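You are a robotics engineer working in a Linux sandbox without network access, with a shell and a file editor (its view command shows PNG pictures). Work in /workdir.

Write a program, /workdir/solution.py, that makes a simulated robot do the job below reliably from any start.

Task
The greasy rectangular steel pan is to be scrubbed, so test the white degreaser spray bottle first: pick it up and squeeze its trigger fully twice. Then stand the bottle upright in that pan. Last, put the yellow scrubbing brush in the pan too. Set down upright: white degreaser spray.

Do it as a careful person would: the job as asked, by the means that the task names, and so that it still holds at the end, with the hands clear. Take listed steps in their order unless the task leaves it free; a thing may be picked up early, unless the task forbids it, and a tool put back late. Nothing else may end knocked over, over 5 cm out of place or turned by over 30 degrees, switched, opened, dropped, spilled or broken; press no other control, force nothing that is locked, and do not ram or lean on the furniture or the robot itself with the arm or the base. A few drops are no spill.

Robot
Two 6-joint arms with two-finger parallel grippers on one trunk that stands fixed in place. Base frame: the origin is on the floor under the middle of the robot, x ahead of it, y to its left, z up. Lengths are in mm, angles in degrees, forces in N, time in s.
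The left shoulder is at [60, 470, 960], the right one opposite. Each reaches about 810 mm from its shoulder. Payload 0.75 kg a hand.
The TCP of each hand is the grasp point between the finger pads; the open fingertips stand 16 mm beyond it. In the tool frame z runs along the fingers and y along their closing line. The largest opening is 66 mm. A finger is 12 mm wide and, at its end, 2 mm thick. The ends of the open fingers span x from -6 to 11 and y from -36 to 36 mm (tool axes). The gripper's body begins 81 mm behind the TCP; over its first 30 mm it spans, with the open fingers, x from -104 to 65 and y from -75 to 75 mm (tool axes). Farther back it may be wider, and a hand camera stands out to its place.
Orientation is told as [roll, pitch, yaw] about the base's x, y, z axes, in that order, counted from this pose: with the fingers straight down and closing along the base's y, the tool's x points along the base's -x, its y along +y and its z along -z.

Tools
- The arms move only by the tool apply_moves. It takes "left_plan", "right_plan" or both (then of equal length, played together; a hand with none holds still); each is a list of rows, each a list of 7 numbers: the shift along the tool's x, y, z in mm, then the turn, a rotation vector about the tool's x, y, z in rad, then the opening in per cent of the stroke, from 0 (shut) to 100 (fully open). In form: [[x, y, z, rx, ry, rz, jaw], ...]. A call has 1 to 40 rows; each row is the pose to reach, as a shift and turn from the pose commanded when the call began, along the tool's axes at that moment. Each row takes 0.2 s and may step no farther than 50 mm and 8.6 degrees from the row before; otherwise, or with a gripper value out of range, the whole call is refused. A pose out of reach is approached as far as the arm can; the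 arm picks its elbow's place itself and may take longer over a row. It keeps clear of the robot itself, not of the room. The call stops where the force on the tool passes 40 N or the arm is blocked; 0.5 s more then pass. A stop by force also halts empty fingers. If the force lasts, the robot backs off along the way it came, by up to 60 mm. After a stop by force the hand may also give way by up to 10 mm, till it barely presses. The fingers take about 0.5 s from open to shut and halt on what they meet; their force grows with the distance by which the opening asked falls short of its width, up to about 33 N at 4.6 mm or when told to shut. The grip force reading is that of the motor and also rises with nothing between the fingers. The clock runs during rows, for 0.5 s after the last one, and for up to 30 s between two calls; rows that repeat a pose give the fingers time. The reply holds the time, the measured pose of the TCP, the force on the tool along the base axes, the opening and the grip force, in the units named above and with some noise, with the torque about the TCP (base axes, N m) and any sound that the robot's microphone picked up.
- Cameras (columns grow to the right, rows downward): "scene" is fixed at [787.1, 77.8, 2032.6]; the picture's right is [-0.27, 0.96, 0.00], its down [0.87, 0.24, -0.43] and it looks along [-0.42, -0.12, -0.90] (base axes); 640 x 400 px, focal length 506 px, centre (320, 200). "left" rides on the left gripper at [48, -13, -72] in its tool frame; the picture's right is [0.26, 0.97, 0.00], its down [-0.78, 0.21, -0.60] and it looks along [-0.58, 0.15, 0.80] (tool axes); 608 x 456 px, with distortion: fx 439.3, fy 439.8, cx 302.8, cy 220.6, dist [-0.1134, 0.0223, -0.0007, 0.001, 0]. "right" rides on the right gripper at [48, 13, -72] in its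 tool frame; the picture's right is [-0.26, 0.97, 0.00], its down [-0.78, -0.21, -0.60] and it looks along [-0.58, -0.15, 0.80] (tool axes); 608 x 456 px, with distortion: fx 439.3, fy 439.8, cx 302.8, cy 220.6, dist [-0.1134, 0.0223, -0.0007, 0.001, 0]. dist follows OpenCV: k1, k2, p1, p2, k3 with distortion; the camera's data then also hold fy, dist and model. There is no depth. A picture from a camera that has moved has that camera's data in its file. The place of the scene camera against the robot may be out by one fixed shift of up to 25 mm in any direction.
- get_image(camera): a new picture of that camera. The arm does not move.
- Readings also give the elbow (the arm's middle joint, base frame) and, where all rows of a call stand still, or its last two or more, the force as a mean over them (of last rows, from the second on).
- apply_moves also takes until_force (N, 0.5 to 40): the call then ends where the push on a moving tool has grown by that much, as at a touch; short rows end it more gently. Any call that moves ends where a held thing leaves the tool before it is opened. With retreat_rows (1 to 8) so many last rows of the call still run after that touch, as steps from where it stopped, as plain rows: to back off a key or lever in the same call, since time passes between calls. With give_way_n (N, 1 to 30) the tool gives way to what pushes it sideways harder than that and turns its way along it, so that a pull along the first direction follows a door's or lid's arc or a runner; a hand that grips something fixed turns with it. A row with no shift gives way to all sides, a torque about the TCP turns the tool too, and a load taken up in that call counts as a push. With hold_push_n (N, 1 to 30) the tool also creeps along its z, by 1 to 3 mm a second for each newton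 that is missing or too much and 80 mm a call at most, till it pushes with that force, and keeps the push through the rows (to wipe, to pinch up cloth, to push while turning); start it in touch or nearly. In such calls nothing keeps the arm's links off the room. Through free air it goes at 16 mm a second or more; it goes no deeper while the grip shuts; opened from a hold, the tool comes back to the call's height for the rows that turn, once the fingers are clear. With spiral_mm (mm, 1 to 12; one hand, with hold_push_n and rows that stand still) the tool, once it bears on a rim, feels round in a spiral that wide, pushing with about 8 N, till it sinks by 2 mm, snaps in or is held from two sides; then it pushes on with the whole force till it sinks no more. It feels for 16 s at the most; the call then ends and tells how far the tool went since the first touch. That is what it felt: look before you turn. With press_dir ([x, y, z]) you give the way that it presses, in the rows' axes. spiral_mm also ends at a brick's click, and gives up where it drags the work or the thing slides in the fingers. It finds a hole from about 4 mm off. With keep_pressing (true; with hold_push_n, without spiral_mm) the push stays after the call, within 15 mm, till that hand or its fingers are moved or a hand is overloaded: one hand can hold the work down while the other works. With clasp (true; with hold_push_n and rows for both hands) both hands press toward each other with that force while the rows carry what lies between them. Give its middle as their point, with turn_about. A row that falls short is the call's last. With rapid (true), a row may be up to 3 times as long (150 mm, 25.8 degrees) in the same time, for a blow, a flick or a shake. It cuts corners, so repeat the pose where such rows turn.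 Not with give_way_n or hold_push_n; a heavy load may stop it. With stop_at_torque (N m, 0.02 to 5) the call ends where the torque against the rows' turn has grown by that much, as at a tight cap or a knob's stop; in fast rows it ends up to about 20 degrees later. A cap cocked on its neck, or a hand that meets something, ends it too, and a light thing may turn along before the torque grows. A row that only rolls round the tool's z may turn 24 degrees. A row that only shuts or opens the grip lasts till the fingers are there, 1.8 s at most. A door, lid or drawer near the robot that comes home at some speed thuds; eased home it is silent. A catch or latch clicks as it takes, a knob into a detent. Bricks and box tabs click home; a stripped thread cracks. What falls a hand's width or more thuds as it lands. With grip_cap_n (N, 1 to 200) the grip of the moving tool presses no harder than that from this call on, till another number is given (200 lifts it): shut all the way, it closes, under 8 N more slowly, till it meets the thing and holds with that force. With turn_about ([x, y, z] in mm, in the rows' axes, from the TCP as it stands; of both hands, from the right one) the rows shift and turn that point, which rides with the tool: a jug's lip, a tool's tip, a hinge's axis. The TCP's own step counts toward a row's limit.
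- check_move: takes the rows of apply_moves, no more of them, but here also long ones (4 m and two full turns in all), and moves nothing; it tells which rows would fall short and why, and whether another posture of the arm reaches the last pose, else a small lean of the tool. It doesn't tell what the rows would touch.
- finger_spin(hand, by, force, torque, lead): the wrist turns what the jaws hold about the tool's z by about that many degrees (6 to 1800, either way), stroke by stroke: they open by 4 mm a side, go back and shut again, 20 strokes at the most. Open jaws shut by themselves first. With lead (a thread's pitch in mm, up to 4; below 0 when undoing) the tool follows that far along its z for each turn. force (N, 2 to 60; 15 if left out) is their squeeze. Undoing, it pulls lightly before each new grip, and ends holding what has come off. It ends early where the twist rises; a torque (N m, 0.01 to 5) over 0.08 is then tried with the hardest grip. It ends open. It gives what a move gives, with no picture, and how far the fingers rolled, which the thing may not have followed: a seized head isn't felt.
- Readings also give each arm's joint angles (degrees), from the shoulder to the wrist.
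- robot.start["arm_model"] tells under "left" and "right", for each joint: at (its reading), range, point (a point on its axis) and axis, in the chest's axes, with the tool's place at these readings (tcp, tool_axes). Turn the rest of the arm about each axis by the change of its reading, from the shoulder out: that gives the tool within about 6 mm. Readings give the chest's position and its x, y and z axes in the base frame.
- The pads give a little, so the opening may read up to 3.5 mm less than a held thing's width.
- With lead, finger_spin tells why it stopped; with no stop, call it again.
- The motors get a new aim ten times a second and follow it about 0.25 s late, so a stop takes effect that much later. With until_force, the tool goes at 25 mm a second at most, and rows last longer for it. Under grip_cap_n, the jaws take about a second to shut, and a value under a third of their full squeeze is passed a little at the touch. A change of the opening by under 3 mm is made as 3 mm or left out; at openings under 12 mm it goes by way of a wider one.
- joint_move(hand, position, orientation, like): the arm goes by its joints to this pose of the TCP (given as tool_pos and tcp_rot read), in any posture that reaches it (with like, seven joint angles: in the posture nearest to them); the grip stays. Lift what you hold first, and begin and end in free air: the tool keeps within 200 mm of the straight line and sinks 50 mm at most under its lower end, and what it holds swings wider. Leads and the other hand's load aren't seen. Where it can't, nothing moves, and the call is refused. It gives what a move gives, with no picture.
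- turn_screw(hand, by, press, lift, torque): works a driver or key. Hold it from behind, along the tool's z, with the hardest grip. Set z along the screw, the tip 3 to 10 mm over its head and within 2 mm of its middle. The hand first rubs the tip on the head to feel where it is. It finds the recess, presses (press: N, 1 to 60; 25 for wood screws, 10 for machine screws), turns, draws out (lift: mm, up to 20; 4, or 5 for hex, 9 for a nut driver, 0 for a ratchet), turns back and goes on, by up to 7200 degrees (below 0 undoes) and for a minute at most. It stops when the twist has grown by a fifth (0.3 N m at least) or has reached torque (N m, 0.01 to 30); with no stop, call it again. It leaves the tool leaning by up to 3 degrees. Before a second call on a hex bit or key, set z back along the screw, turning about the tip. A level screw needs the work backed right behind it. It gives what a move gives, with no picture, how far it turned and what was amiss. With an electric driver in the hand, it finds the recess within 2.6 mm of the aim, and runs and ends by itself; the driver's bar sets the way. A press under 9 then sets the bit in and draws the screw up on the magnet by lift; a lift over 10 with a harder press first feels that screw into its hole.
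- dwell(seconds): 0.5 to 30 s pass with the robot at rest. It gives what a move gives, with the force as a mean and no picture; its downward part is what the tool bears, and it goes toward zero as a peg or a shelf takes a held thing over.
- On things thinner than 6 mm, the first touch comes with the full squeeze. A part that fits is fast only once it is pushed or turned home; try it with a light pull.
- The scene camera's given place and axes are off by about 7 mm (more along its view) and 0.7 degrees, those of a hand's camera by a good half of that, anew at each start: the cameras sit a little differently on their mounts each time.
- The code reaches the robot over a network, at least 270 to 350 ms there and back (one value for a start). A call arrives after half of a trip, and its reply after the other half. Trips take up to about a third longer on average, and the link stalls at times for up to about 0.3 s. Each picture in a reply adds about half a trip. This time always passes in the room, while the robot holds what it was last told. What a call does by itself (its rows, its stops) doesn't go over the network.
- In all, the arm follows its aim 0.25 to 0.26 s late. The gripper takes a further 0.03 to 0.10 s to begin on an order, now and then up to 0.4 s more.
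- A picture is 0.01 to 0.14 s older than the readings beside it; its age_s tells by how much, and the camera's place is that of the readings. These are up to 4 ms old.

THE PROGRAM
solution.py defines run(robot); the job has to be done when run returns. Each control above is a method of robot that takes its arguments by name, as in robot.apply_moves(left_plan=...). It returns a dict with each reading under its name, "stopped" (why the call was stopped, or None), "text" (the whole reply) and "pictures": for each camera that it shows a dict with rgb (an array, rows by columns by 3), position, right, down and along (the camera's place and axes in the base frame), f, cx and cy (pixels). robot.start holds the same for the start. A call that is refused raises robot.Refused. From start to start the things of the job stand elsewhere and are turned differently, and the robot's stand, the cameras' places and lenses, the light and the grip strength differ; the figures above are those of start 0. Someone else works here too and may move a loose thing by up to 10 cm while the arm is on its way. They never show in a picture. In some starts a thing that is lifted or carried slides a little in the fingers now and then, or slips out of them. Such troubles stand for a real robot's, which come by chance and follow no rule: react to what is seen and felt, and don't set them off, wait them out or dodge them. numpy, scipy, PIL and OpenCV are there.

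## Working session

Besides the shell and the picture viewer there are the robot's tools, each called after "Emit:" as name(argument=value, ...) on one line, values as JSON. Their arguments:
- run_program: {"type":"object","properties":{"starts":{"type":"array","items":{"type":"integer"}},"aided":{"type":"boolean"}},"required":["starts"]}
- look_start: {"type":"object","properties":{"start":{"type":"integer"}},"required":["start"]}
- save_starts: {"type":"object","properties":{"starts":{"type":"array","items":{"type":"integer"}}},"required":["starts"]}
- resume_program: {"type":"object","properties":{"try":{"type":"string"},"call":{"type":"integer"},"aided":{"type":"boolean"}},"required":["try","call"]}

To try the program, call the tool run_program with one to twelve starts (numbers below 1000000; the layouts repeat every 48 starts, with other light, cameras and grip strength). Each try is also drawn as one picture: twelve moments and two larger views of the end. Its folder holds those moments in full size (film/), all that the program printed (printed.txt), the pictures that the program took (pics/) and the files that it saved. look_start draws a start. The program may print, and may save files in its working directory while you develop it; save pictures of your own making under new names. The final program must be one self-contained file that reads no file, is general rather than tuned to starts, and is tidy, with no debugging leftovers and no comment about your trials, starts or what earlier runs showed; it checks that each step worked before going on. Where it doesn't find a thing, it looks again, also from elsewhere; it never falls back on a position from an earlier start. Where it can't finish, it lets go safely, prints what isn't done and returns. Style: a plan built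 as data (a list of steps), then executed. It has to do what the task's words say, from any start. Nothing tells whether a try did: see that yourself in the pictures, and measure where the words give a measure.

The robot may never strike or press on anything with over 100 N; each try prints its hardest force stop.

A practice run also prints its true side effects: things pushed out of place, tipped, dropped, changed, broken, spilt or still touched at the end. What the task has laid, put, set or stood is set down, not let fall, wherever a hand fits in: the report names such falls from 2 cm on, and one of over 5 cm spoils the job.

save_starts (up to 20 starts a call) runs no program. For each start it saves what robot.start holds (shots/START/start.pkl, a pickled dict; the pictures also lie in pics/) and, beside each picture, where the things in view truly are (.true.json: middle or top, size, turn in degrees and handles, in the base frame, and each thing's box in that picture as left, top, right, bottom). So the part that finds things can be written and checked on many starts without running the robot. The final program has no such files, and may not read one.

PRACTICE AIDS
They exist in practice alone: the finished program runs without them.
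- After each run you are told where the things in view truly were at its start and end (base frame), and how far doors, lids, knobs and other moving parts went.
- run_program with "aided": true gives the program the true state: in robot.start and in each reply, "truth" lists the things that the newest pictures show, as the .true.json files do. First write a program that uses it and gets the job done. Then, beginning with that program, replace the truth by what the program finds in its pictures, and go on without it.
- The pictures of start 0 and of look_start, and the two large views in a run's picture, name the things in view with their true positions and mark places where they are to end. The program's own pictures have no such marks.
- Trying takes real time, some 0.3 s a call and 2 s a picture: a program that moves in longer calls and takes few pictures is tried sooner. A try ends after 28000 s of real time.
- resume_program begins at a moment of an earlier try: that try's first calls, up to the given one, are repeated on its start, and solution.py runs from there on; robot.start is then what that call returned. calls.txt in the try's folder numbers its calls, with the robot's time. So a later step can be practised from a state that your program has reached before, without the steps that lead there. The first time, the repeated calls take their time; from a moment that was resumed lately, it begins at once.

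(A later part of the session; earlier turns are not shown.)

Emit:
run_program(starts=[2028,2029,2035,2052,3059,3058,3041,3026,3065,3033,3034,3038], aided=true)

```text
start 2028: the program ran to its end; ended at 292 s after 144 calls; force stops 0; side effects: degreaser is still touched; picture: runs/040_start2028/film.png
truly, at the start (base frame, mm): white degreaser spray middle [543.0, -190.0, 1010.0], turned -24.0 degrees; degreaser trigger middle [512.0, -177.0, 1120.0], turned to -0.0 degrees (shut 0.0, open 22.0); gastro pan top [435.0, 106.0, 859.0], turned -154.0 degrees; scrubbing brush middle [444.0, -433.0, 897.0], turned 159.0 degrees; steam pan middle [435.0, 106.0, 905.0], turned -154.0 degrees; sponge middle [700.0, 455.0, 871.0]
truly, at the end (base frame, mm): white degreaser spray middle [526.0, 137.0, 1105.0], turned -61.0 degrees; degreaser trigger middle [507.0, 170.0, 1213.0], turned to -0.0 degrees (shut 0.0, open 22.0); scrubbing brush middle [444.0, -433.0, 897.0], turned 159.0 degrees; steam pan middle [435.0, 106.0, 905.0], turned -154.0 degrees; stock pot lid middle [810.0, 15.0, 1069.0], turned 0.0 degrees; stock pot middle [810.0, 15.0, 951.0], turned 0.0 degrees; carrot end middle [685.0, -150.0, 863.0], turned -10.0 degrees
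truly, parts that move: degreaser trigger turns from 0 (shut) to 22 (open) degrees: -0 at the start, -0 to 22 on the way, -0 at the end; dish soap pump slides from 0 (shut) to 20 (open) mm: -0 at the start, -0 to -0 on the way, -0 at the end; utensil drawer slides from 0 (shut) to 400 (open) mm: 0 at the start, 0 to 0 on the way, 0 at the end
slide 31
  setback: a pose is out of the right arm's reach
  setback: a pose is out of the right arm's reach
  setback: there is no free place on the counter for the bottle
  setback: there is no free place on the counter for the bottle
  setback: there is no free place on the counter for the bottle
  setback: there is no free place on the counter for the bottle
  setback: there is no free place on the counter for the bottle
  setback: there is no free place on the counter for the bottle
  setback: there is no free place on the counter for the bottle
  setback: there is no free place on the counter for the bottle
  setback: there is no free place on the counter for the bottle
  setback: there is no free place on the counter for the bottle
  setback: a pose is out of the right arm's reach
Not done: stand the bottle upright in the pan; pick up the brush; put the brush in the pan; take the hands cle
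END calls 144 pics 71 t 261.3 cpu 65

start 2029: the program ran to its end; ended at 486 s after 233 calls; force stops 0; side effects: none; picture: runs/040_start2029/film.png
truly, at the start (base frame, mm): white degreaser spray middle [528.0, -306.0, 1010.0], turned 37.0 degrees; degreaser trigger middle [501.0, -326.0, 1120.0], turned to -0.0 degrees (shut 0.0, open 22.0); gastro pan top [444.0, 103.0, 859.0], turned -5.0 degrees; scrubbing brush middle [356.0, -273.0, 897.0], turned 131.0 degrees; steam pan middle [444.0, 103.0, 905.0], turned -5.0 degrees; sponge middle [750.0, 505.0, 871.0]
truly, at the end (base frame, mm): white degreaser spray middle [515.0, 96.0, 1014.0], turned -180.0 degrees; degreaser trigger middle [549.0, 96.0, 1124.0], turned to -0.0 degrees (shut 0.0, open 22.0); gastro pan top [444.0, 103.0, 859.0], turned -5.0 degrees; scrubbing brush middle [385.0, 98.0, 901.0], turned -125.0 degrees; steam pan middle [444.0, 103.0, 905.0], turned -5.0 degrees
truly, parts that move: degreaser trigger turns from 0 (shut) to 22 (open) degrees: -0 at the start, -0 to 22 on the way, -0 at the end; sanitiser pump slides from 0 (shut) to 20 (open) mm: -0 at the start, -0 to -0 on the way, -0 at the end; utensil drawer slides from 0 (shut) to 400 (open) mm: 0 at the start, 0 to 0 on the way, 0 at the end; dish soap pump slides from 0 (shut) to 20 (open) mm: -0 at the start, -0 to -0 on the way, -0 at the end; towel drawer slides from 0 (shut) to 400 (open) mm: 0 at the start, 0 to 0 on the way, 0 at the end
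  setback: the right hand's camera doesn't see the bottle
  setback: the bottle has been moved
  setback: the left hand's camera doesn't see the bottle
END calls 233 pics 72 t 485.4 cpu 63

start 2035: the program ran to its end; ended at 425 s after 209 calls; force stops 0; side effects: none; picture: runs/040_start2035/film.png
truly, at the start (base frame, mm): white degreaser spray middle [560.0, -146.0, 1010.0], turned 101.0 degrees; degreaser trigger middle [567.0, -179.0, 1120.0], turned to -0.0 degrees (shut 0.0, open 22.0); gastro pan top [460.0, 125.0, 859.0], turned -179.0 degrees; scrubbing brush middle [473.0, -316.0, 897.0], turned -11.0 degrees; steam pan middle [460.0, 125.0, 905.0], turned -179.0 degrees
truly, at the end (base frame, mm): white degreaser spray middle [549.0, 70.0, 1014.0], turned 149.0 degrees; degreaser trigger middle [577.0, 53.0, 1124.0], turned to -0.0 degrees (shut 0.0, open 22.0); gastro pan top [460.0, 125.0, 859.0], turned -179.0 degrees; scrubbing brush middle [461.0, 164.0, 901.0], turned 16.0 degrees; steam pan middle [460.0, 125.0, 905.0], turned -179.0 degrees
truly, parts that move: degreaser trigger turns from 0 (shut) to 22 (open) degrees: -0 at the start, -0 to 22 on the way, -0 at the end; sanitiser pump slides from 0 (shut) to 20 (open) mm: -0 at the start, -0 to -0 on the way, -0 at the end; dish soap pump slides from 0 (shut) to 20 (open) mm: -0 at the start, -0 to -0 on the way, -0 at the end; utensil drawer slides from 0 (shut) to 400 (open) mm: 0 at the start, 0 to 0 on the way, 0 at the end
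  setback: a pose is out of the left arm's reach
END calls 209 pics 62 t 424.1 cpu 43

start 2052: the program ran to its end; ended at 280 s after 136 calls; force stops 2, the hardest at 40 N; side effects: degreaser is still touched; degreaser does not stay where it was left; picture: runs/040_start2052/film.png
truly, at the start (base frame, mm): white degreaser spray middle [681.0, -189.0, 1010.0], turned -32.0 degrees; degreaser trigger middle [653.0, -171.0, 1120.0], turned to -0.0 degrees (shut 0.0, open 22.0); gastro pan top [509.0, 89.0, 859.0], turned 9.0 degrees; scrubbing brush middle [437.0, -190.0, 897.0], turned -71.0 degrees; steam pan middle [509.0, 89.0, 905.0], turned 9.0 degrees
truly, at the end (base frame, mm): white degreaser spray middle [439.0, 36.0, 1120.0], turned 17.0 degrees; degreaser trigger middle [408.0, 36.0, 1231.0], turned to -0.0 degrees (shut 0.0, open 22.0); scrubbing brush middle [437.0, -190.0, 897.0], turned -71.0 degrees; steam pan middle [509.0, 89.0, 905.0], turned 9.0 degrees
truly, parts that move: degreaser trigger turns from 0 (shut) to 22 (open) degrees: -0 at the start, -0 to 22 on the way, -0 at the end; sanitiser pump slides from 0 (shut) to 20 (open) mm: -0 at the start, -0 to -0 on the way, -0 at the end; dish soap pump slides from 0 (shut) to 20 (open) mm: -0 at the start, -0 to -0 on the way, -0 at the end; utensil drawer slides from 0 (shut) to 400 (open) mm: 0 at the start, 0 to 0 on the way, 0 at the end
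  setback: a move was stopped: stopped in row 8 (right hand): the force on the tool passed its limit at 40 N (
  setback: there is no free place on the counter for the bottle
  setback: there is no free place on the counter for the bottle
  setback: there is no free place on the counter for the bottle
  setback: there is no free place on the counter for the bottle
  setback: there is no free place on the counter for the bottle
  setback: there is no free place on the counter for the bottle
  setback: there is no free place on the counter for the bottle
  setback: there is no free place on the counter for the bottle
  setback: there is no free place on the counter for the bottle
  setback: there is no free place on the counter for the bottle
  setback: there is no free place on the counter for the bottle
  setback: a move was stopped: stopped in row 4 (right hand): the force on the tool passed its limit at 40 N (
Not done: stand the bottle upright in the pan; pick up the brush; put the brush in the pan; take the hands cle
END calls 135 pics 67 t 279.8 cpu 61

start 3059: the program ran to its end; ended at 353 s after 177 calls; force stops 0; side effects: none; picture: runs/040_start3059/film.png
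truly, at the start (base frame, mm): white degreaser spray middle [623.0, -170.0, 1010.0], turned 36.0 degrees; degreaser trigger middle [596.0, -190.0, 1120.0], turned to -0.0 degrees (shut 0.0, open 22.0); gastro pan top [516.0, 40.0, 859.0], turned 0.0 degrees; scrubbing brush middle [345.0, -293.0, 897.0], turned -40.0 degrees; steam pan middle [516.0, 40.0, 905.0], turned 0.0 degrees; sponge middle [700.0, 455.0, 871.0]
truly, at the end (base frame, mm): white degreaser spray middle [597.0, -10.0, 1014.0], turned -54.0 degrees; degreaser trigger middle [577.0, 17.0, 1124.0], turned to -0.0 degrees (shut 0.0, open 22.0); gastro pan top [516.0, 40.0, 859.0], turned 0.0 degrees; scrubbing brush middle [467.0, 43.0, 901.0], turned 60.0 degrees; steam pan middle [516.0, 40.0, 905.0], turned 0.0 degrees
truly, parts that move: degreaser trigger turns from 0 (shut) to 22 (open) degrees: -0 at the start, -0 to 22 on the way, -0 at the end; dish soap pump slides from 0 (shut) to 20 (open) mm: -0 at the start, -0 to -0 on the way, -0 at the end; utensil drawer slides from 0 (shut) to 400 (open) mm: 0 at the start, 0 to 0 on the way, 0 at the end; sanitiser pump slides from 0 (shut) to 20 (open) mm: -0 at the start, -0 to -0 on the way, -0 at the end; towel drawer slides from 0 (shut) to 400 (open) mm: 0 at the start, 0 to 0 on the way, 0 at the end
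END calls 177 pics 55 t 351.9 cpu 36

start 3058: the program ran to its end; ended at 538 s after 249 calls; force stops 0; side effects: none; picture: runs/040_start3058/film.png
truly, at the start (base frame, mm): white degreaser spray middle [537.0, -53.0, 1010.0], turned -123.0 degrees; degreaser trigger middle [555.0, -24.0, 1120.0], turned to -0.0 degrees (shut 0.0, open 22.0); gastro pan top [385.0, 218.0, 859.0], turned -97.0 degrees; scrubbing brush middle [424.0, -250.0, 897.0], turned 82.0 degrees; steam pan middle [385.0, 218.0, 905.0], turned -97.0 degrees
truly, at the end (base frame, mm): white degreaser spray middle [314.0, 149.0, 1014.0], turned -96.0 degrees; degreaser trigger middle [318.0, 182.0, 1124.0], turned to -0.0 degrees (shut 0.0, open 22.0); gastro pan top [385.0, 218.0, 859.0], turned -97.0 degrees; scrubbing brush middle [437.0, 221.0, 901.0], turned -78.0 degrees; steam pan middle [385.0, 218.0, 905.0], turned -97.0 degrees
truly, parts that move: degreaser trigger turns from 0 (shut) to 22 (open) degrees: -0 at the start, -0 to 22 on the way, -0 at the end; sanitiser pump slides from 0 (shut) to 20 (open) mm: -0 at the start, -0 to -0 on the way, -0 at the end; dish soap pump slides from 0 (shut) to 20 (open) mm: -0 at the start, -0 to -0 on the way, -0 at the end; utensil drawer slides from 0 (shut) to 400 (open) mm: 0 at the start, 0 to 0 on the way, 0 at the end
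  setback: the bottle is turned otherwise than it seemed
  setback: the right hand's camera doesn't see the bottle
  setback: the bottle is turned otherwise than it seemed
  setback: the right hand's camera doesn't see the bottle
  setback: the right hand's camera doesn't see the bottle
  setback: the brush has been moved
END calls 249 pics 70 t 537.7 cpu 87

start 3041: the program ran to its end; ended at 372 s after 179 calls; force stops 0; side effects: none; picture: runs/040_start3041/film.png
truly, at the start (base frame, mm): white degreaser spray middle [611.0, -370.0, 1010.0], turned 15.0 degrees; degreaser trigger middle [578.0, -379.0, 1120.0], turned to -0.0 degrees (shut 0.0, open 22.0); gastro pan top [414.0, 101.0, 859.0], turned -160.0 degrees; scrubbing brush middle [383.0, -452.0, 897.0], turned 178.0 degrees; steam pan middle [414.0, 101.0, 905.0], turned -160.0 degrees
truly, at the end (base frame, mm): white degreaser spray middle [495.0, 71.0, 1014.0], turned -10.0 degrees; degreaser trigger middle [461.0, 77.0, 1124.0], turned to -0.0 degrees (shut 0.0, open 22.0); gastro pan top [414.0, 101.0, 859.0], turned -160.0 degrees; scrubbing brush middle [355.0, 52.0, 901.0], turned -113.0 degrees; steam pan middle [414.0, 101.0, 905.0], turned -160.0 degrees
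truly, parts that move: degreaser trigger turns from 0 (shut) to 22 (open) degrees: -0 at the start, -0 to 22 on the way, -0 at the end; sanitiser pump slides from 0 (shut) to 20 (open) mm: -0 at the start, -0 to -0 on the way, -0 at the end; utensil drawer slides from 0 (shut) to 400 (open) mm: 0 at the start, 0 to 0 on the way, 0 at the end; dish soap pump slides from 0 (shut) to 20 (open) mm: -0 at the start, -0 to -0 on the way, -0 at the end
  setback: the left hand's camera doesn't see the bottle
END calls 179 pics 57 t 371.5 cpu 39

start 3026: the program ran to its end; ended at 365 s after 178 calls; force stops 0; side effects: none; picture: runs/040_start3026/film.png
truly, at the start (base frame, mm): white degreaser spray middle [427.0, -38.0, 1010.0], turned -140.0 degrees; degreaser trigger middle [453.0, -16.0, 1120.0], turned to -0.0 degrees (shut 0.0, open 22.0); gastro pan top [404.0, 328.0, 859.0], turned -16.0 degrees; scrubbing brush middle [320.0, -192.0, 897.0], turned 176.0 degrees; steam pan middle [404.0, 328.0, 905.0], turned -16.0 degrees; baked-on ramekin middle [549.0, -450.0, 878.0], turned -90.0 degrees
truly, at the end (base frame, mm): white degreaser spray middle [473.0, 260.0, 1014.0], turned -155.0 degrees; gastro pan top [404.0, 328.0, 859.0], turned -17.0 degrees; scrubbing brush middle [385.0, 375.0, 901.0], turned -3.0 degrees; steam pan middle [404.0, 328.0, 905.0], turned -17.0 degrees
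truly, parts that move: degreaser trigger turns from 0 (shut) to 22 (open) degrees: -0 at the start, -0 to 22 on the way, -0 at the end; utensil drawer slides from 0 (shut) to 400 (open) mm: 0 at the start, 0 to 0 on the way, 0 at the end; towel drawer slides from 0 (shut) to 400 (open) mm: 0 at the start, 0 to 0 on the way, 0 at the end; sanitiser pump slides from 0 (shut) to 20 (open) mm: -0 at the start, -0 to -0 on the way, -0 at the end; dish soap pump slides from 0 (shut) to 20 (open) mm: -0 at the start, -0 to -0 on the way, -0 at the end
END calls 178 pics 51 t 364.0 cpu 37

start 3065: the program ran to its end; ended at 307 s after 144 calls; force stops 0; side effects: none; picture: runs/040_start3065/film.png
truly, at the start (base frame, mm): white degreaser spray middle [508.0, 52.0, 1010.0], turned -143.0 degrees; degreaser trigger middle [535.0, 72.0, 1120.0], turned to -0.0 degrees (shut 0.0, open 22.0); gastro pan top [431.0, 353.0, 859.0], turned -97.0 degrees; scrubbing brush middle [333.0, 0.0, 897.0], turned -63.0 degrees; steam pan middle [431.0, 353.0, 905.0], turned -97.0 degrees; baked-on ramekin middle [528.0, -350.0, 878.0], turned -90.0 degrees
truly, at the end (base frame, mm): white degreaser spray middle [461.0, 272.0, 1014.0], turned -104.0 degrees; degreaser trigger middle [470.0, 305.0, 1124.0], turned to -0.0 degrees (shut 0.0, open 22.0); gastro pan top [431.0, 353.0, 859.0], turned -97.0 degrees; scrubbing brush middle [442.0, 414.0, 901.0], turned 8.0 degrees; steam pan middle [431.0, 353.0, 905.0], turned -97.0 degrees
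truly, parts that move: degreaser trigger turns from 0 (shut) to 22 (open) degrees: -0 at the start, -0 to 22 on the way, -0 at the end; utensil drawer slides from 0 (shut) to 400 (open) mm: 0 at the start, 0 to 0 on the way, 0 at the end; dish soap pump slides from 0 (shut) to 20 (open) mm: -0 at the start, -0 to -0 on the way, -0 at the end; sanitiser pump slides from 0 (shut) to 20 (open) mm: -0 at the start, -0 to -0 on the way, -0 at the end
END calls 144 pics 45 t 305.8 cpu 29

start 3033: the program ran to its end; ended at 313 s after 149 calls; force stops 0; side effects: none; picture: runs/040_start3033/film.png
truly, at the start (base frame, mm): white degreaser spray middle [491.0, -176.0, 1010.0], turned 17.0 degrees; degreaser trigger middle [459.0, -186.0, 1120.0], turned to -0.0 degrees (shut 0.0, open 22.0); gastro pan top [391.0, 152.0, 859.0], turned -10.0 degrees; scrubbing brush middle [304.0, -116.0, 897.0], turned 115.0 degrees; steam pan middle [391.0, 152.0, 905.0], turned -10.0 degrees; baked-on ramekin middle [512.0, -600.0, 878.0], turned -90.0 degrees
truly, at the end (base frame, mm): white degreaser spray middle [446.0, 83.0, 1014.0], turned -3.0 degrees; degreaser trigger middle [413.0, 85.0, 1124.0], turned to -0.0 degrees (shut 0.0, open 22.0); gastro pan top [391.0, 152.0, 859.0], turned -10.0 degrees; scrubbing brush middle [393.0, 189.0, 901.0], turned -176.0 degrees; steam pan middle [391.0, 152.0, 905.0], turned -10.0 degrees
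truly, parts that move: degreaser trigger turns from 0 (shut) to 22 (open) degrees: -0 at the start, -0 to 22 on the way, -0 at the end; sanitiser pump slides from 0 (shut) to 20 (open) mm: -0 at the start, -0 to -0 on the way, -0 at the end; utensil drawer slides from 0 (shut) to 400 (open) mm: 0 at the start, 0 to 0 on the way, 0 at the end; dish soap pump slides from 0 (shut) to 20 (open) mm: -0 at the start, -0 to -0 on the way, -0 at the end
END calls 149 pics 45 t 312.1 cpu 29

start 3034: the program ran to its end; ended at 508 s after 238 calls; force stops 0; side effects: none; picture: runs/040_start3034/film.png
truly, at the start (base frame, mm): white degreaser spray middle [621.0, -172.0, 1010.0], turned 137.0 degrees; degreaser trigger middle [646.0, -194.0, 1120.0], turned to -0.0 degrees (shut 0.0, open 22.0); gastro pan top [484.0, 181.0, 859.0], turned -85.0 degrees; scrubbing brush middle [447.0, -236.0, 897.0], turned 105.0 degrees; steam pan middle [484.0, 181.0, 905.0], turned -85.0 degrees; baked-on ramekin middle [580.0, -572.0, 878.0], turned -90.0 degrees
truly, at the end (base frame, mm): white degreaser spray middle [449.0, 97.0, 1014.0], turned 171.0 degrees; degreaser trigger middle [482.0, 91.0, 1124.0], turned to -0.0 degrees (shut 0.0, open 22.0); scrubbing brush middle [520.0, 174.0, 901.0], turned -69.0 degrees; steam pan middle [484.0, 181.0, 905.0], turned -85.0 degrees
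truly, parts that move: degreaser trigger turns from 0 (shut) to 22 (open) degrees: -0 at the start, -0 to 22 on the way, -0 at the end; sanitiser pump slides from 0 (shut) to 20 (open) mm: -0 at the start, -0 to -0 on the way, -0 at the end; dish soap pump slides from 0 (shut) to 20 (open) mm: -0 at the start, -0 to -0 on the way, -0 at the end; utensil drawer slides from 0 (shut) to 400 (open) mm: 0 at the start, 0 to 0 on the way, 0 at the end; towel drawer slides from 0 (shut) to 400 (open) mm: 0 at the start, 0 to 0 on the way, 0 at the end
  setback: the brush has been moved
END calls 238 pics 59 t 507.2 cpu 46

start 3038: the program ran to its end; ended at 352 s after 182 calls; force stops 0; side effects: none; picture: runs/040_start3038/film.png
truly, at the start (base frame, mm): white degreaser spray middle [529.0, -296.0, 1010.0], turned -54.0 degrees; degreaser trigger middle [509.0, -269.0, 1120.0], turned to -0.0 degrees (shut 0.0, open 22.0); gastro pan top [389.0, 77.0, 859.0], turned 90.0 degrees; scrubbing brush middle [329.0, -266.0, 897.0], turned -59.0 degrees; steam pan middle [389.0, 77.0, 905.0], turned 90.0 degrees; sponge middle [700.0, 505.0, 871.0]; carrot end middle [592.0, -125.0, 863.0], turned -10.0 degrees; carrot end middle [632.0, -140.0, 863.0], turned -90.0 degrees
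truly, at the end (base frame, mm): white degreaser spray middle [324.0, 146.0, 1014.0], turned -47.0 degrees; degreaser trigger middle [301.0, 171.0, 1124.0], turned to -0.0 degrees (shut 0.0, open 22.0); gastro pan top [389.0, 77.0, 859.0], turned 90.0 degrees; scrubbing brush middle [422.0, 17.0, 901.0], turned -119.0 degrees; steam pan middle [389.0, 77.0, 905.0], turned 90.0 degrees; baked-on ramekin middle [487.0, -650.0, 878.0], turned -90.0 degrees
truly, parts that move: degreaser trigger turns from 0 (shut) to 22 (open) degrees: -0 at the start, -0 to 22 on the way, -0 at the end; sanitiser pump slides from 0 (shut) to 20 (open) mm: -0 at the start, -0 to -0 on the way, -0 at the end; utensil drawer slides from 0 (shut) to 400 (open) mm: 0 at the start, 0 to 0 on the way, 0 at the end; dish soap pump slides from 0 (shut) to 20 (open) mm: -0 at the start, -0 to -0 on the way, -0 at the end; towel drawer slides from 0 (shut) to 400 (open) mm: 0 at the start, 0 to 0 on the way, 0 at the end
  setback: the left hand's camera doesn't see the bottle
  setback: the right hand's camera doesn't see the brush
END calls 182 pics 62 t 351.6 cpu 40
```

```bash
cd /workdir; ls; ls dev dev/src dev/bg; wc -l dev/src/*.py; tail -50 dev/bg/s.txt | cut -c1-220
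```

```text
dev
pics
runs
shots
solution.py
start0
dev:
_all.py
bg
brushfit.py
common.py
dbg.py
ed.py
ex1.py
ex10.py
ex11.py
ex12.py
ex13.py
ex14.py
ex2.py
ex3.py
ex4.py
ex5.py
ex6.py
ex7.py
ex8.py
ex9.py
exlib.py
fingerfit.py
h.png
h1.png
harness.py
kin.py
ld.py
lib0.py
m0.png
m1.png
m2.png
m3.png
mk.sh
mkres.py
montage.py
rect.py
s0.txt
s1.txt
scene_err.npy
shapefit.py
sheet.py
sim.py
src
src_036
st.py
t1.py
t10.py
t11.py
t2.py
t3.py
t4.py
t5.py
t6.py
t7.py
t8.py
t9.py
t_c.py
t_hand.py
t_look.py
t_plan.py
t_r.py
t_scene.py
t_slide.py
t_top.py
t_trig.py
t_yaw.py
x1.py
x2.py
x3.py

dev/bg:
_all.py
common.py
ld.py
s.txt
sim.py

dev/src:
a_geom.py
b_kin.py
c_shapes.py
d_vision.py
e_space.py
f_robot.py
g_room.py
h_plans.py
i_skills.py
j_job.py
  122 dev/src/a_geom.py
   99 dev/src/b_kin.py
  103 dev/src/c_shapes.py
  335 dev/src/d_vision.py
  188 dev/src/e_space.py
  194 dev/src/f_robot.py
  148 dev/src/g_room.py
  406 dev/src/h_plans.py
  264 dev/src/i_skills.py
  208 dev/src/j_job.py
 2067 total
144 OK  32s (5, 'bottle:l:None') rbo slide rbo rbr | the bottle has slid in the fingers*1;
145 OK  47s (5, 'bottle:l:None') moved brush rbo rbr lbr |
146 OK  151s (5, 'bottle:r:None') lbo rbr lbr |
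147 OK  18s (6, 'bottle:l:None') rbo rbr |
148 OK  19s (5, 'bottle:l:None') rbo rbr |
149 OK  44s (5, 'bottle:r:None') rbo lbo lbr |
150 OK  14s (6, 'bottle:l:None') rbo rbr |
151 OK  23s (6, 'bottle:l:None') rbo lbr |
152 OK  20s (6, 'bottle:l:None') rbo rbr lbr |
153 OK  16s (5, 'bottle:l:None') rbo lbr |
154 OK  24s (5, 'bottle:l:None') rbo slide rbr lbr |
155 OK  17s (5, 'bottle:l:None') rbo rbr lbr |
156 OK  30s (4, 'bottle:l:None') rbo slide rbo rbr |
157 OK  35s (5, 'bottle:l:None') moved pan rbo slide rbo rbr |
158 OK  14s (4, 'bottle:l:None') moved pan rbo rbr |
159 OK  18s (4, 'bottle:l:None') moved brush rbo rbr lbr |
160 OK  18s (6, 'bottle:l:None') moved bottle rbo rbr | the bottle has been moved*1;
161 OK  41s (5, 'bottle:l:None') moved pan rbo rbo rbr |
162 OK  19s (5, 'bottle:l:None') moved brush rbo rbr |
163 OK  20s (4, 'pan:r:None') moved pan rbo rbr |
164 OK  38s (5, 'bottle:l:None') moved bottle rbo slide rbo rbr | the bottle has been moved*1; the bottle has slid in the fingers*1;
165 OK  23s (6, 'bottle:l:None') rbo rbo rbr |
166 OK  16s (5, 'bottle:l:None') rbo rbr |
167 OK  18s (5, 'pan:l:None') rbo slide rbr lbr |
168 OK  16s (5, 'bottle:l:None') rbo lbr |
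169 OK  15s (6, 'bottle:l:None') moved brush rbo rbr |
170 OK  15s (5, 'bottle:l:None') moved brush rbo rbr |
171 OK  18s (4, 'bottle:l:None') moved pan rbo rbr lbr |
172 OK  26s (5, 'bottle:l:None') moved bottle rbo rbr lbr | the bottle has been moved*1;
173 OK  17s (5, 'bottle:l:None') moved pan rbo rbr lbr |
174 OK  17s (3, 'pan:r:None') moved brush rbo rbr |
175 OK  15s (5, 'bottle:l:None') rbo slide rbr |
176 OK  37s (5, 'bottle:r:None') rbo rbo lbo rbr lbr |
177 OK  19s (6, 'bottle:l:None') rbo rbr lbr |
178 OK  24s (5, 'bottle:l:None') moved bottle rbo rbr lbr | the bottle has been moved*1;
179 OK  19s (4, 'bottle:l:None') rbo slide rbo rbr |
```

```bash
cd /workdir; grep -v "TEXT\|bottle sc\|brush sc" runs/040_start2028/log.txt | cut -c1-200 | head -150
```

```text
take the hands out of the view
   [0 t0] #0 survey bottle [ 560. -224.  855.] 156 err [ 11.5 -31.8] brush [ 452. -471.  855.] 158 err [  8.2 -37.9] pan [450.  78. 855.] 26 err [ 14.7 -27.7]
find the pan, the bottle and the brush
   [6 t10] #1 survey bottle [ 560. -224.  855.] 156 err [ 11.5 -31.6] brush [ 452. -471.  855.] 158 err [  8.1 -37.8] pan [450.  78. 855.] 26 err [ 14.6 -27.7]
pick up the bottle
   [6 t10] pick right bottle bearing -90 dip -8
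   [11 t22] #2 survey bottle [ 560. -224.  855.] 156 err [ 11.5 -31.6] brush [ 452. -471.  855.] 158 err [  8.1 -37.8] pan [450.  78. 855.] 26 err [ 14.7 -27.7]
   [27 t48] SLIDE 31.031226766108915 grip [ -2.3  -5.  242. ] open 30.3 true [ 547.1 -202.3  871. ] yaw 159 tilt 1
   [29 t52] picked right bottle open 30.3 grip [ -2.3  -5.  242. ] bias [ 5.1 16.3  3.3] true [ 547.1 -203.3  900. ] yaw 159 tilt 1
bring the free hand to the trigger
   [29 t52] route right 2 legs
   [33 t70] carried to [559.1 -97.4 917.7] yaw 111 err 1.7 open 30.3 q [ 44.  19.  89.  42. -36. -36.]
   [41 t83] touch 5.3 xy [ 0.5 -2.1] open 30.3 true [545.6 -91.9 855. ] yaw 114 tilt 3
pick up the bottle
   [46 t96] pick right bottle bearing -80 dip -8
   [48 t100] #14 survey bottle [ 558. -117.  855.] 110 err [  5.6 -29.3] brush [ 452. -471.  855.] 158 err [  8.2 -38.1] pan [450.  78. 855.] 26 err [ 14.6 -27.6]
   [63 t124] picked right bottle open 32.0 grip [  0.5  -4.7 208.5] bias [ 9.5 14.  -5.2] true [579.4 -73.  910. ] yaw 112 tilt 1
bring the free hand to the trigger
   [63 t124] route right 2 legs
   [68 t146] carried to [380.9 101.  987.8] yaw 170 err 2.8 open 31.3 q [ 50.  28.  66. -76. -41.  80.]
squeeze the trigger fully
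   [88 t179] SHUT 50.0 true [361.1 101.7 983. ] yaw 159 tilt 3 inpan [ 68.3 -28.5 128. ] trigger 22.0
   [92 t192] PULL 22 [0.51, 0.51, 0.49, 0.48, 0.56, 0.66]
squeeze the trigger fully again
   [100 t208] SHUT 50.7 true [362.  100.5 983. ] yaw 157 tilt 4 inpan [ 68.1 -27.  128. ] trigger 22.0
   [103 t219] PULL 22 [0.48, 0.49, 0.5, 0.49, 0.56, 0.6]
stand the bottle upright in the pan
   [107 t227] #41 survey brush [ 452. -471.  855.] 158 err [  8.2 -38.1] pan [450.  78. 855.] 26 err [ 14.6 -27.6]
   [111 t238] carried to [530.7  77.1 988.9] yaw 130 err 1.2 open 30.3 q [49. 37. 50. -5. -4.  9.]
   [112 t238] #44 survey brush [ 452. -471.  855.] 158 err [  8.2 -38. ] pan [450.  78. 855.] 26 err [ 14.6 -27.6]
   [112 t238] over pan sc 0.58 seen 0.65 bias [ 9.5 14.  -5.2] believed [ 57.8 -44.8 139.1] true [516.1  79.3 986. ] yaw 118 tilt 1 inpan [-61.1  59.6 131. ]
   [114 t244] #45 survey brush [ 452. -471.  855.] 158 err [  8.  -38.1] pan [450.  78. 855.] 26 err [ 14.6 -27.6]
   [114 t244] over pan sc 0.61 seen 0.61 bias [-3.  24.9 -5.2] believed [ 76.3 -53.6 139.5] true [523.2  91.3 986. ] yaw 119 tilt 1 inpan [-72.8  51.8 131. ]
   [116 t252] #46 survey brush [ 452. -471.  855.] 158 err [  8.2 -38.2] pan [450.  78. 855.] 26 err [ 14.6 -27.6]
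   [116 t252] over pan sc 0.65 seen 0.71 bias [-4.1 25.5 -5.2] believed [ 70.1 -42.3 139.8] true [513.2 100.3 987. ] yaw 119 tilt 1 inpan [-67.7  39.4 132. ]
  setback: a pose is out of the right arm's reach
   [117 t252] #47 survey brush [ 452. -471.  855.] 158 err [  8.2 -38.2] pan [450.  78. 855.] 26 err [ 14.6 -27.6]
stand the bottle upright in the pan
   [118 t252] #48 survey brush [ 452. -471.  855.] 158 err [  8.2 -38.2] pan [450.  78. 855.] 26 err [ 14.6 -27.6]
   [119 t252] route right 2 legs
  setback: a pose is out of the right arm's reach
   [123 t261] #50 survey brush [ 452. -471.  855.] 158 err [  8.3 -38. ] pan [450.  78. 855.] 26 err [ 14.6 -27.6]
stand the bottle upright in the pan
   [124 t261] #51 survey brush [ 452. -471.  855.] 158 err [  8.2 -38. ] pan [450.  78. 855.] 26 err [ 14.6 -27.6]
  setback: there is no free place on the counter for the bottle
   [126 t261] #53 survey brush [ 452. -471.  855.] 158 err [  8.3 -38. ] pan [450.  78. 855.] 26 err [ 14.6 -27.6]
stand the bottle upright in the pan
   [127 t261] #54 survey brush [ 452. -471.  855.] 158 err [  8.2 -38. ] pan [450.  78. 855.] 26 err [ 14.6 -27.6]
  setback: there is no free place on the counter for the bottle
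   [129 t261] #56 survey brush [ 452. -471.  855.] 158 err [  8.3 -38.1] pan [450.  78. 855.] 26 err [ 14.6 -27.6]
stand the bottle upright in the pan
   [130 t261] #57 survey brush [ 452. -471.  855.] 158 err [  8.3 -38. ] pan [450.  78. 855.] 26 err [ 14.6 -27.6]
  setback: there is no free place on the counter for the bottle
   [132 t261] #59 survey brush [ 452. -471.  855.] 158 err [  8.2 -38. ] pan [450.  78. 855.] 26 err [ 14.6 -27.6]
stand the bottle upright in the pan
   [133 t261] #60 survey brush [ 452. -471.  855.] 158 err [  8.4 -38. ] pan [450.  78. 855.] 26 err [ 14.6 -27.6]
  setback: there is no free place on the counter for the bottle
   [135 t261] #62 survey brush [ 452. -471.  855.] 158 err [  8.3 -38. ] pan [450.  78. 855.] 26 err [ 14.6 -27.6]
stand the bottle upright in the pan
   [136 t261] #63 survey brush [ 452. -471.  855.] 158 err [  8.2 -38. ] pan [450.  78. 855.] 26 err [ 14.6 -27.6]
  setback: there is no free place on the counter for the bottle
   [138 t261] #65 survey brush [ 452. -471.  855.] 158 err [  8.3 -38. ] pan [450.  78. 855.] 26 err [ 14.6 -27.6]
stand the bottle upright in the pan
   [139 t261] #66 survey brush [ 452. -471.  855.] 158 err [  8.3 -38. ] pan [450.  78. 855.] 26 err [ 14.6 -27.6]
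  setback: there is no free place on the counter for the bottle
   [141 t261] #68 survey brush [ 452. -471.  855.] 158 err [  8.3 -38. ] pan [450.  78. 855.] 26 err [ 14.6 -27.6]
stand the bottle upright in the pan
   [142 t261] #69 survey brush [ 452. -471.  855.] 158 err [  8.2 -38.1] pan [450.  78. 855.] 26 err [ 14.6 -27.6]
  setback: there is no free place on the counter for the bottle
   [144 t261] #71 survey brush [ 452. -471.  855.] 158 err [  8.3 -37.9] pan [450.  78. 855.] 26 err [ 14.6 -27.6]
  setback: there is no free place on the counter for the bottle
  setback: there is no free place on the counter for the bottle
  setback: there is no free place on the counter for the bottle
  setback: a pose is out of the right arm's reach
Not done: stand the bottle upright in the pan; pick up the brush; put the brush in the pan; take the hands clear and look the work over
END calls 144 pics 71 t 261.3 cpu 65
```

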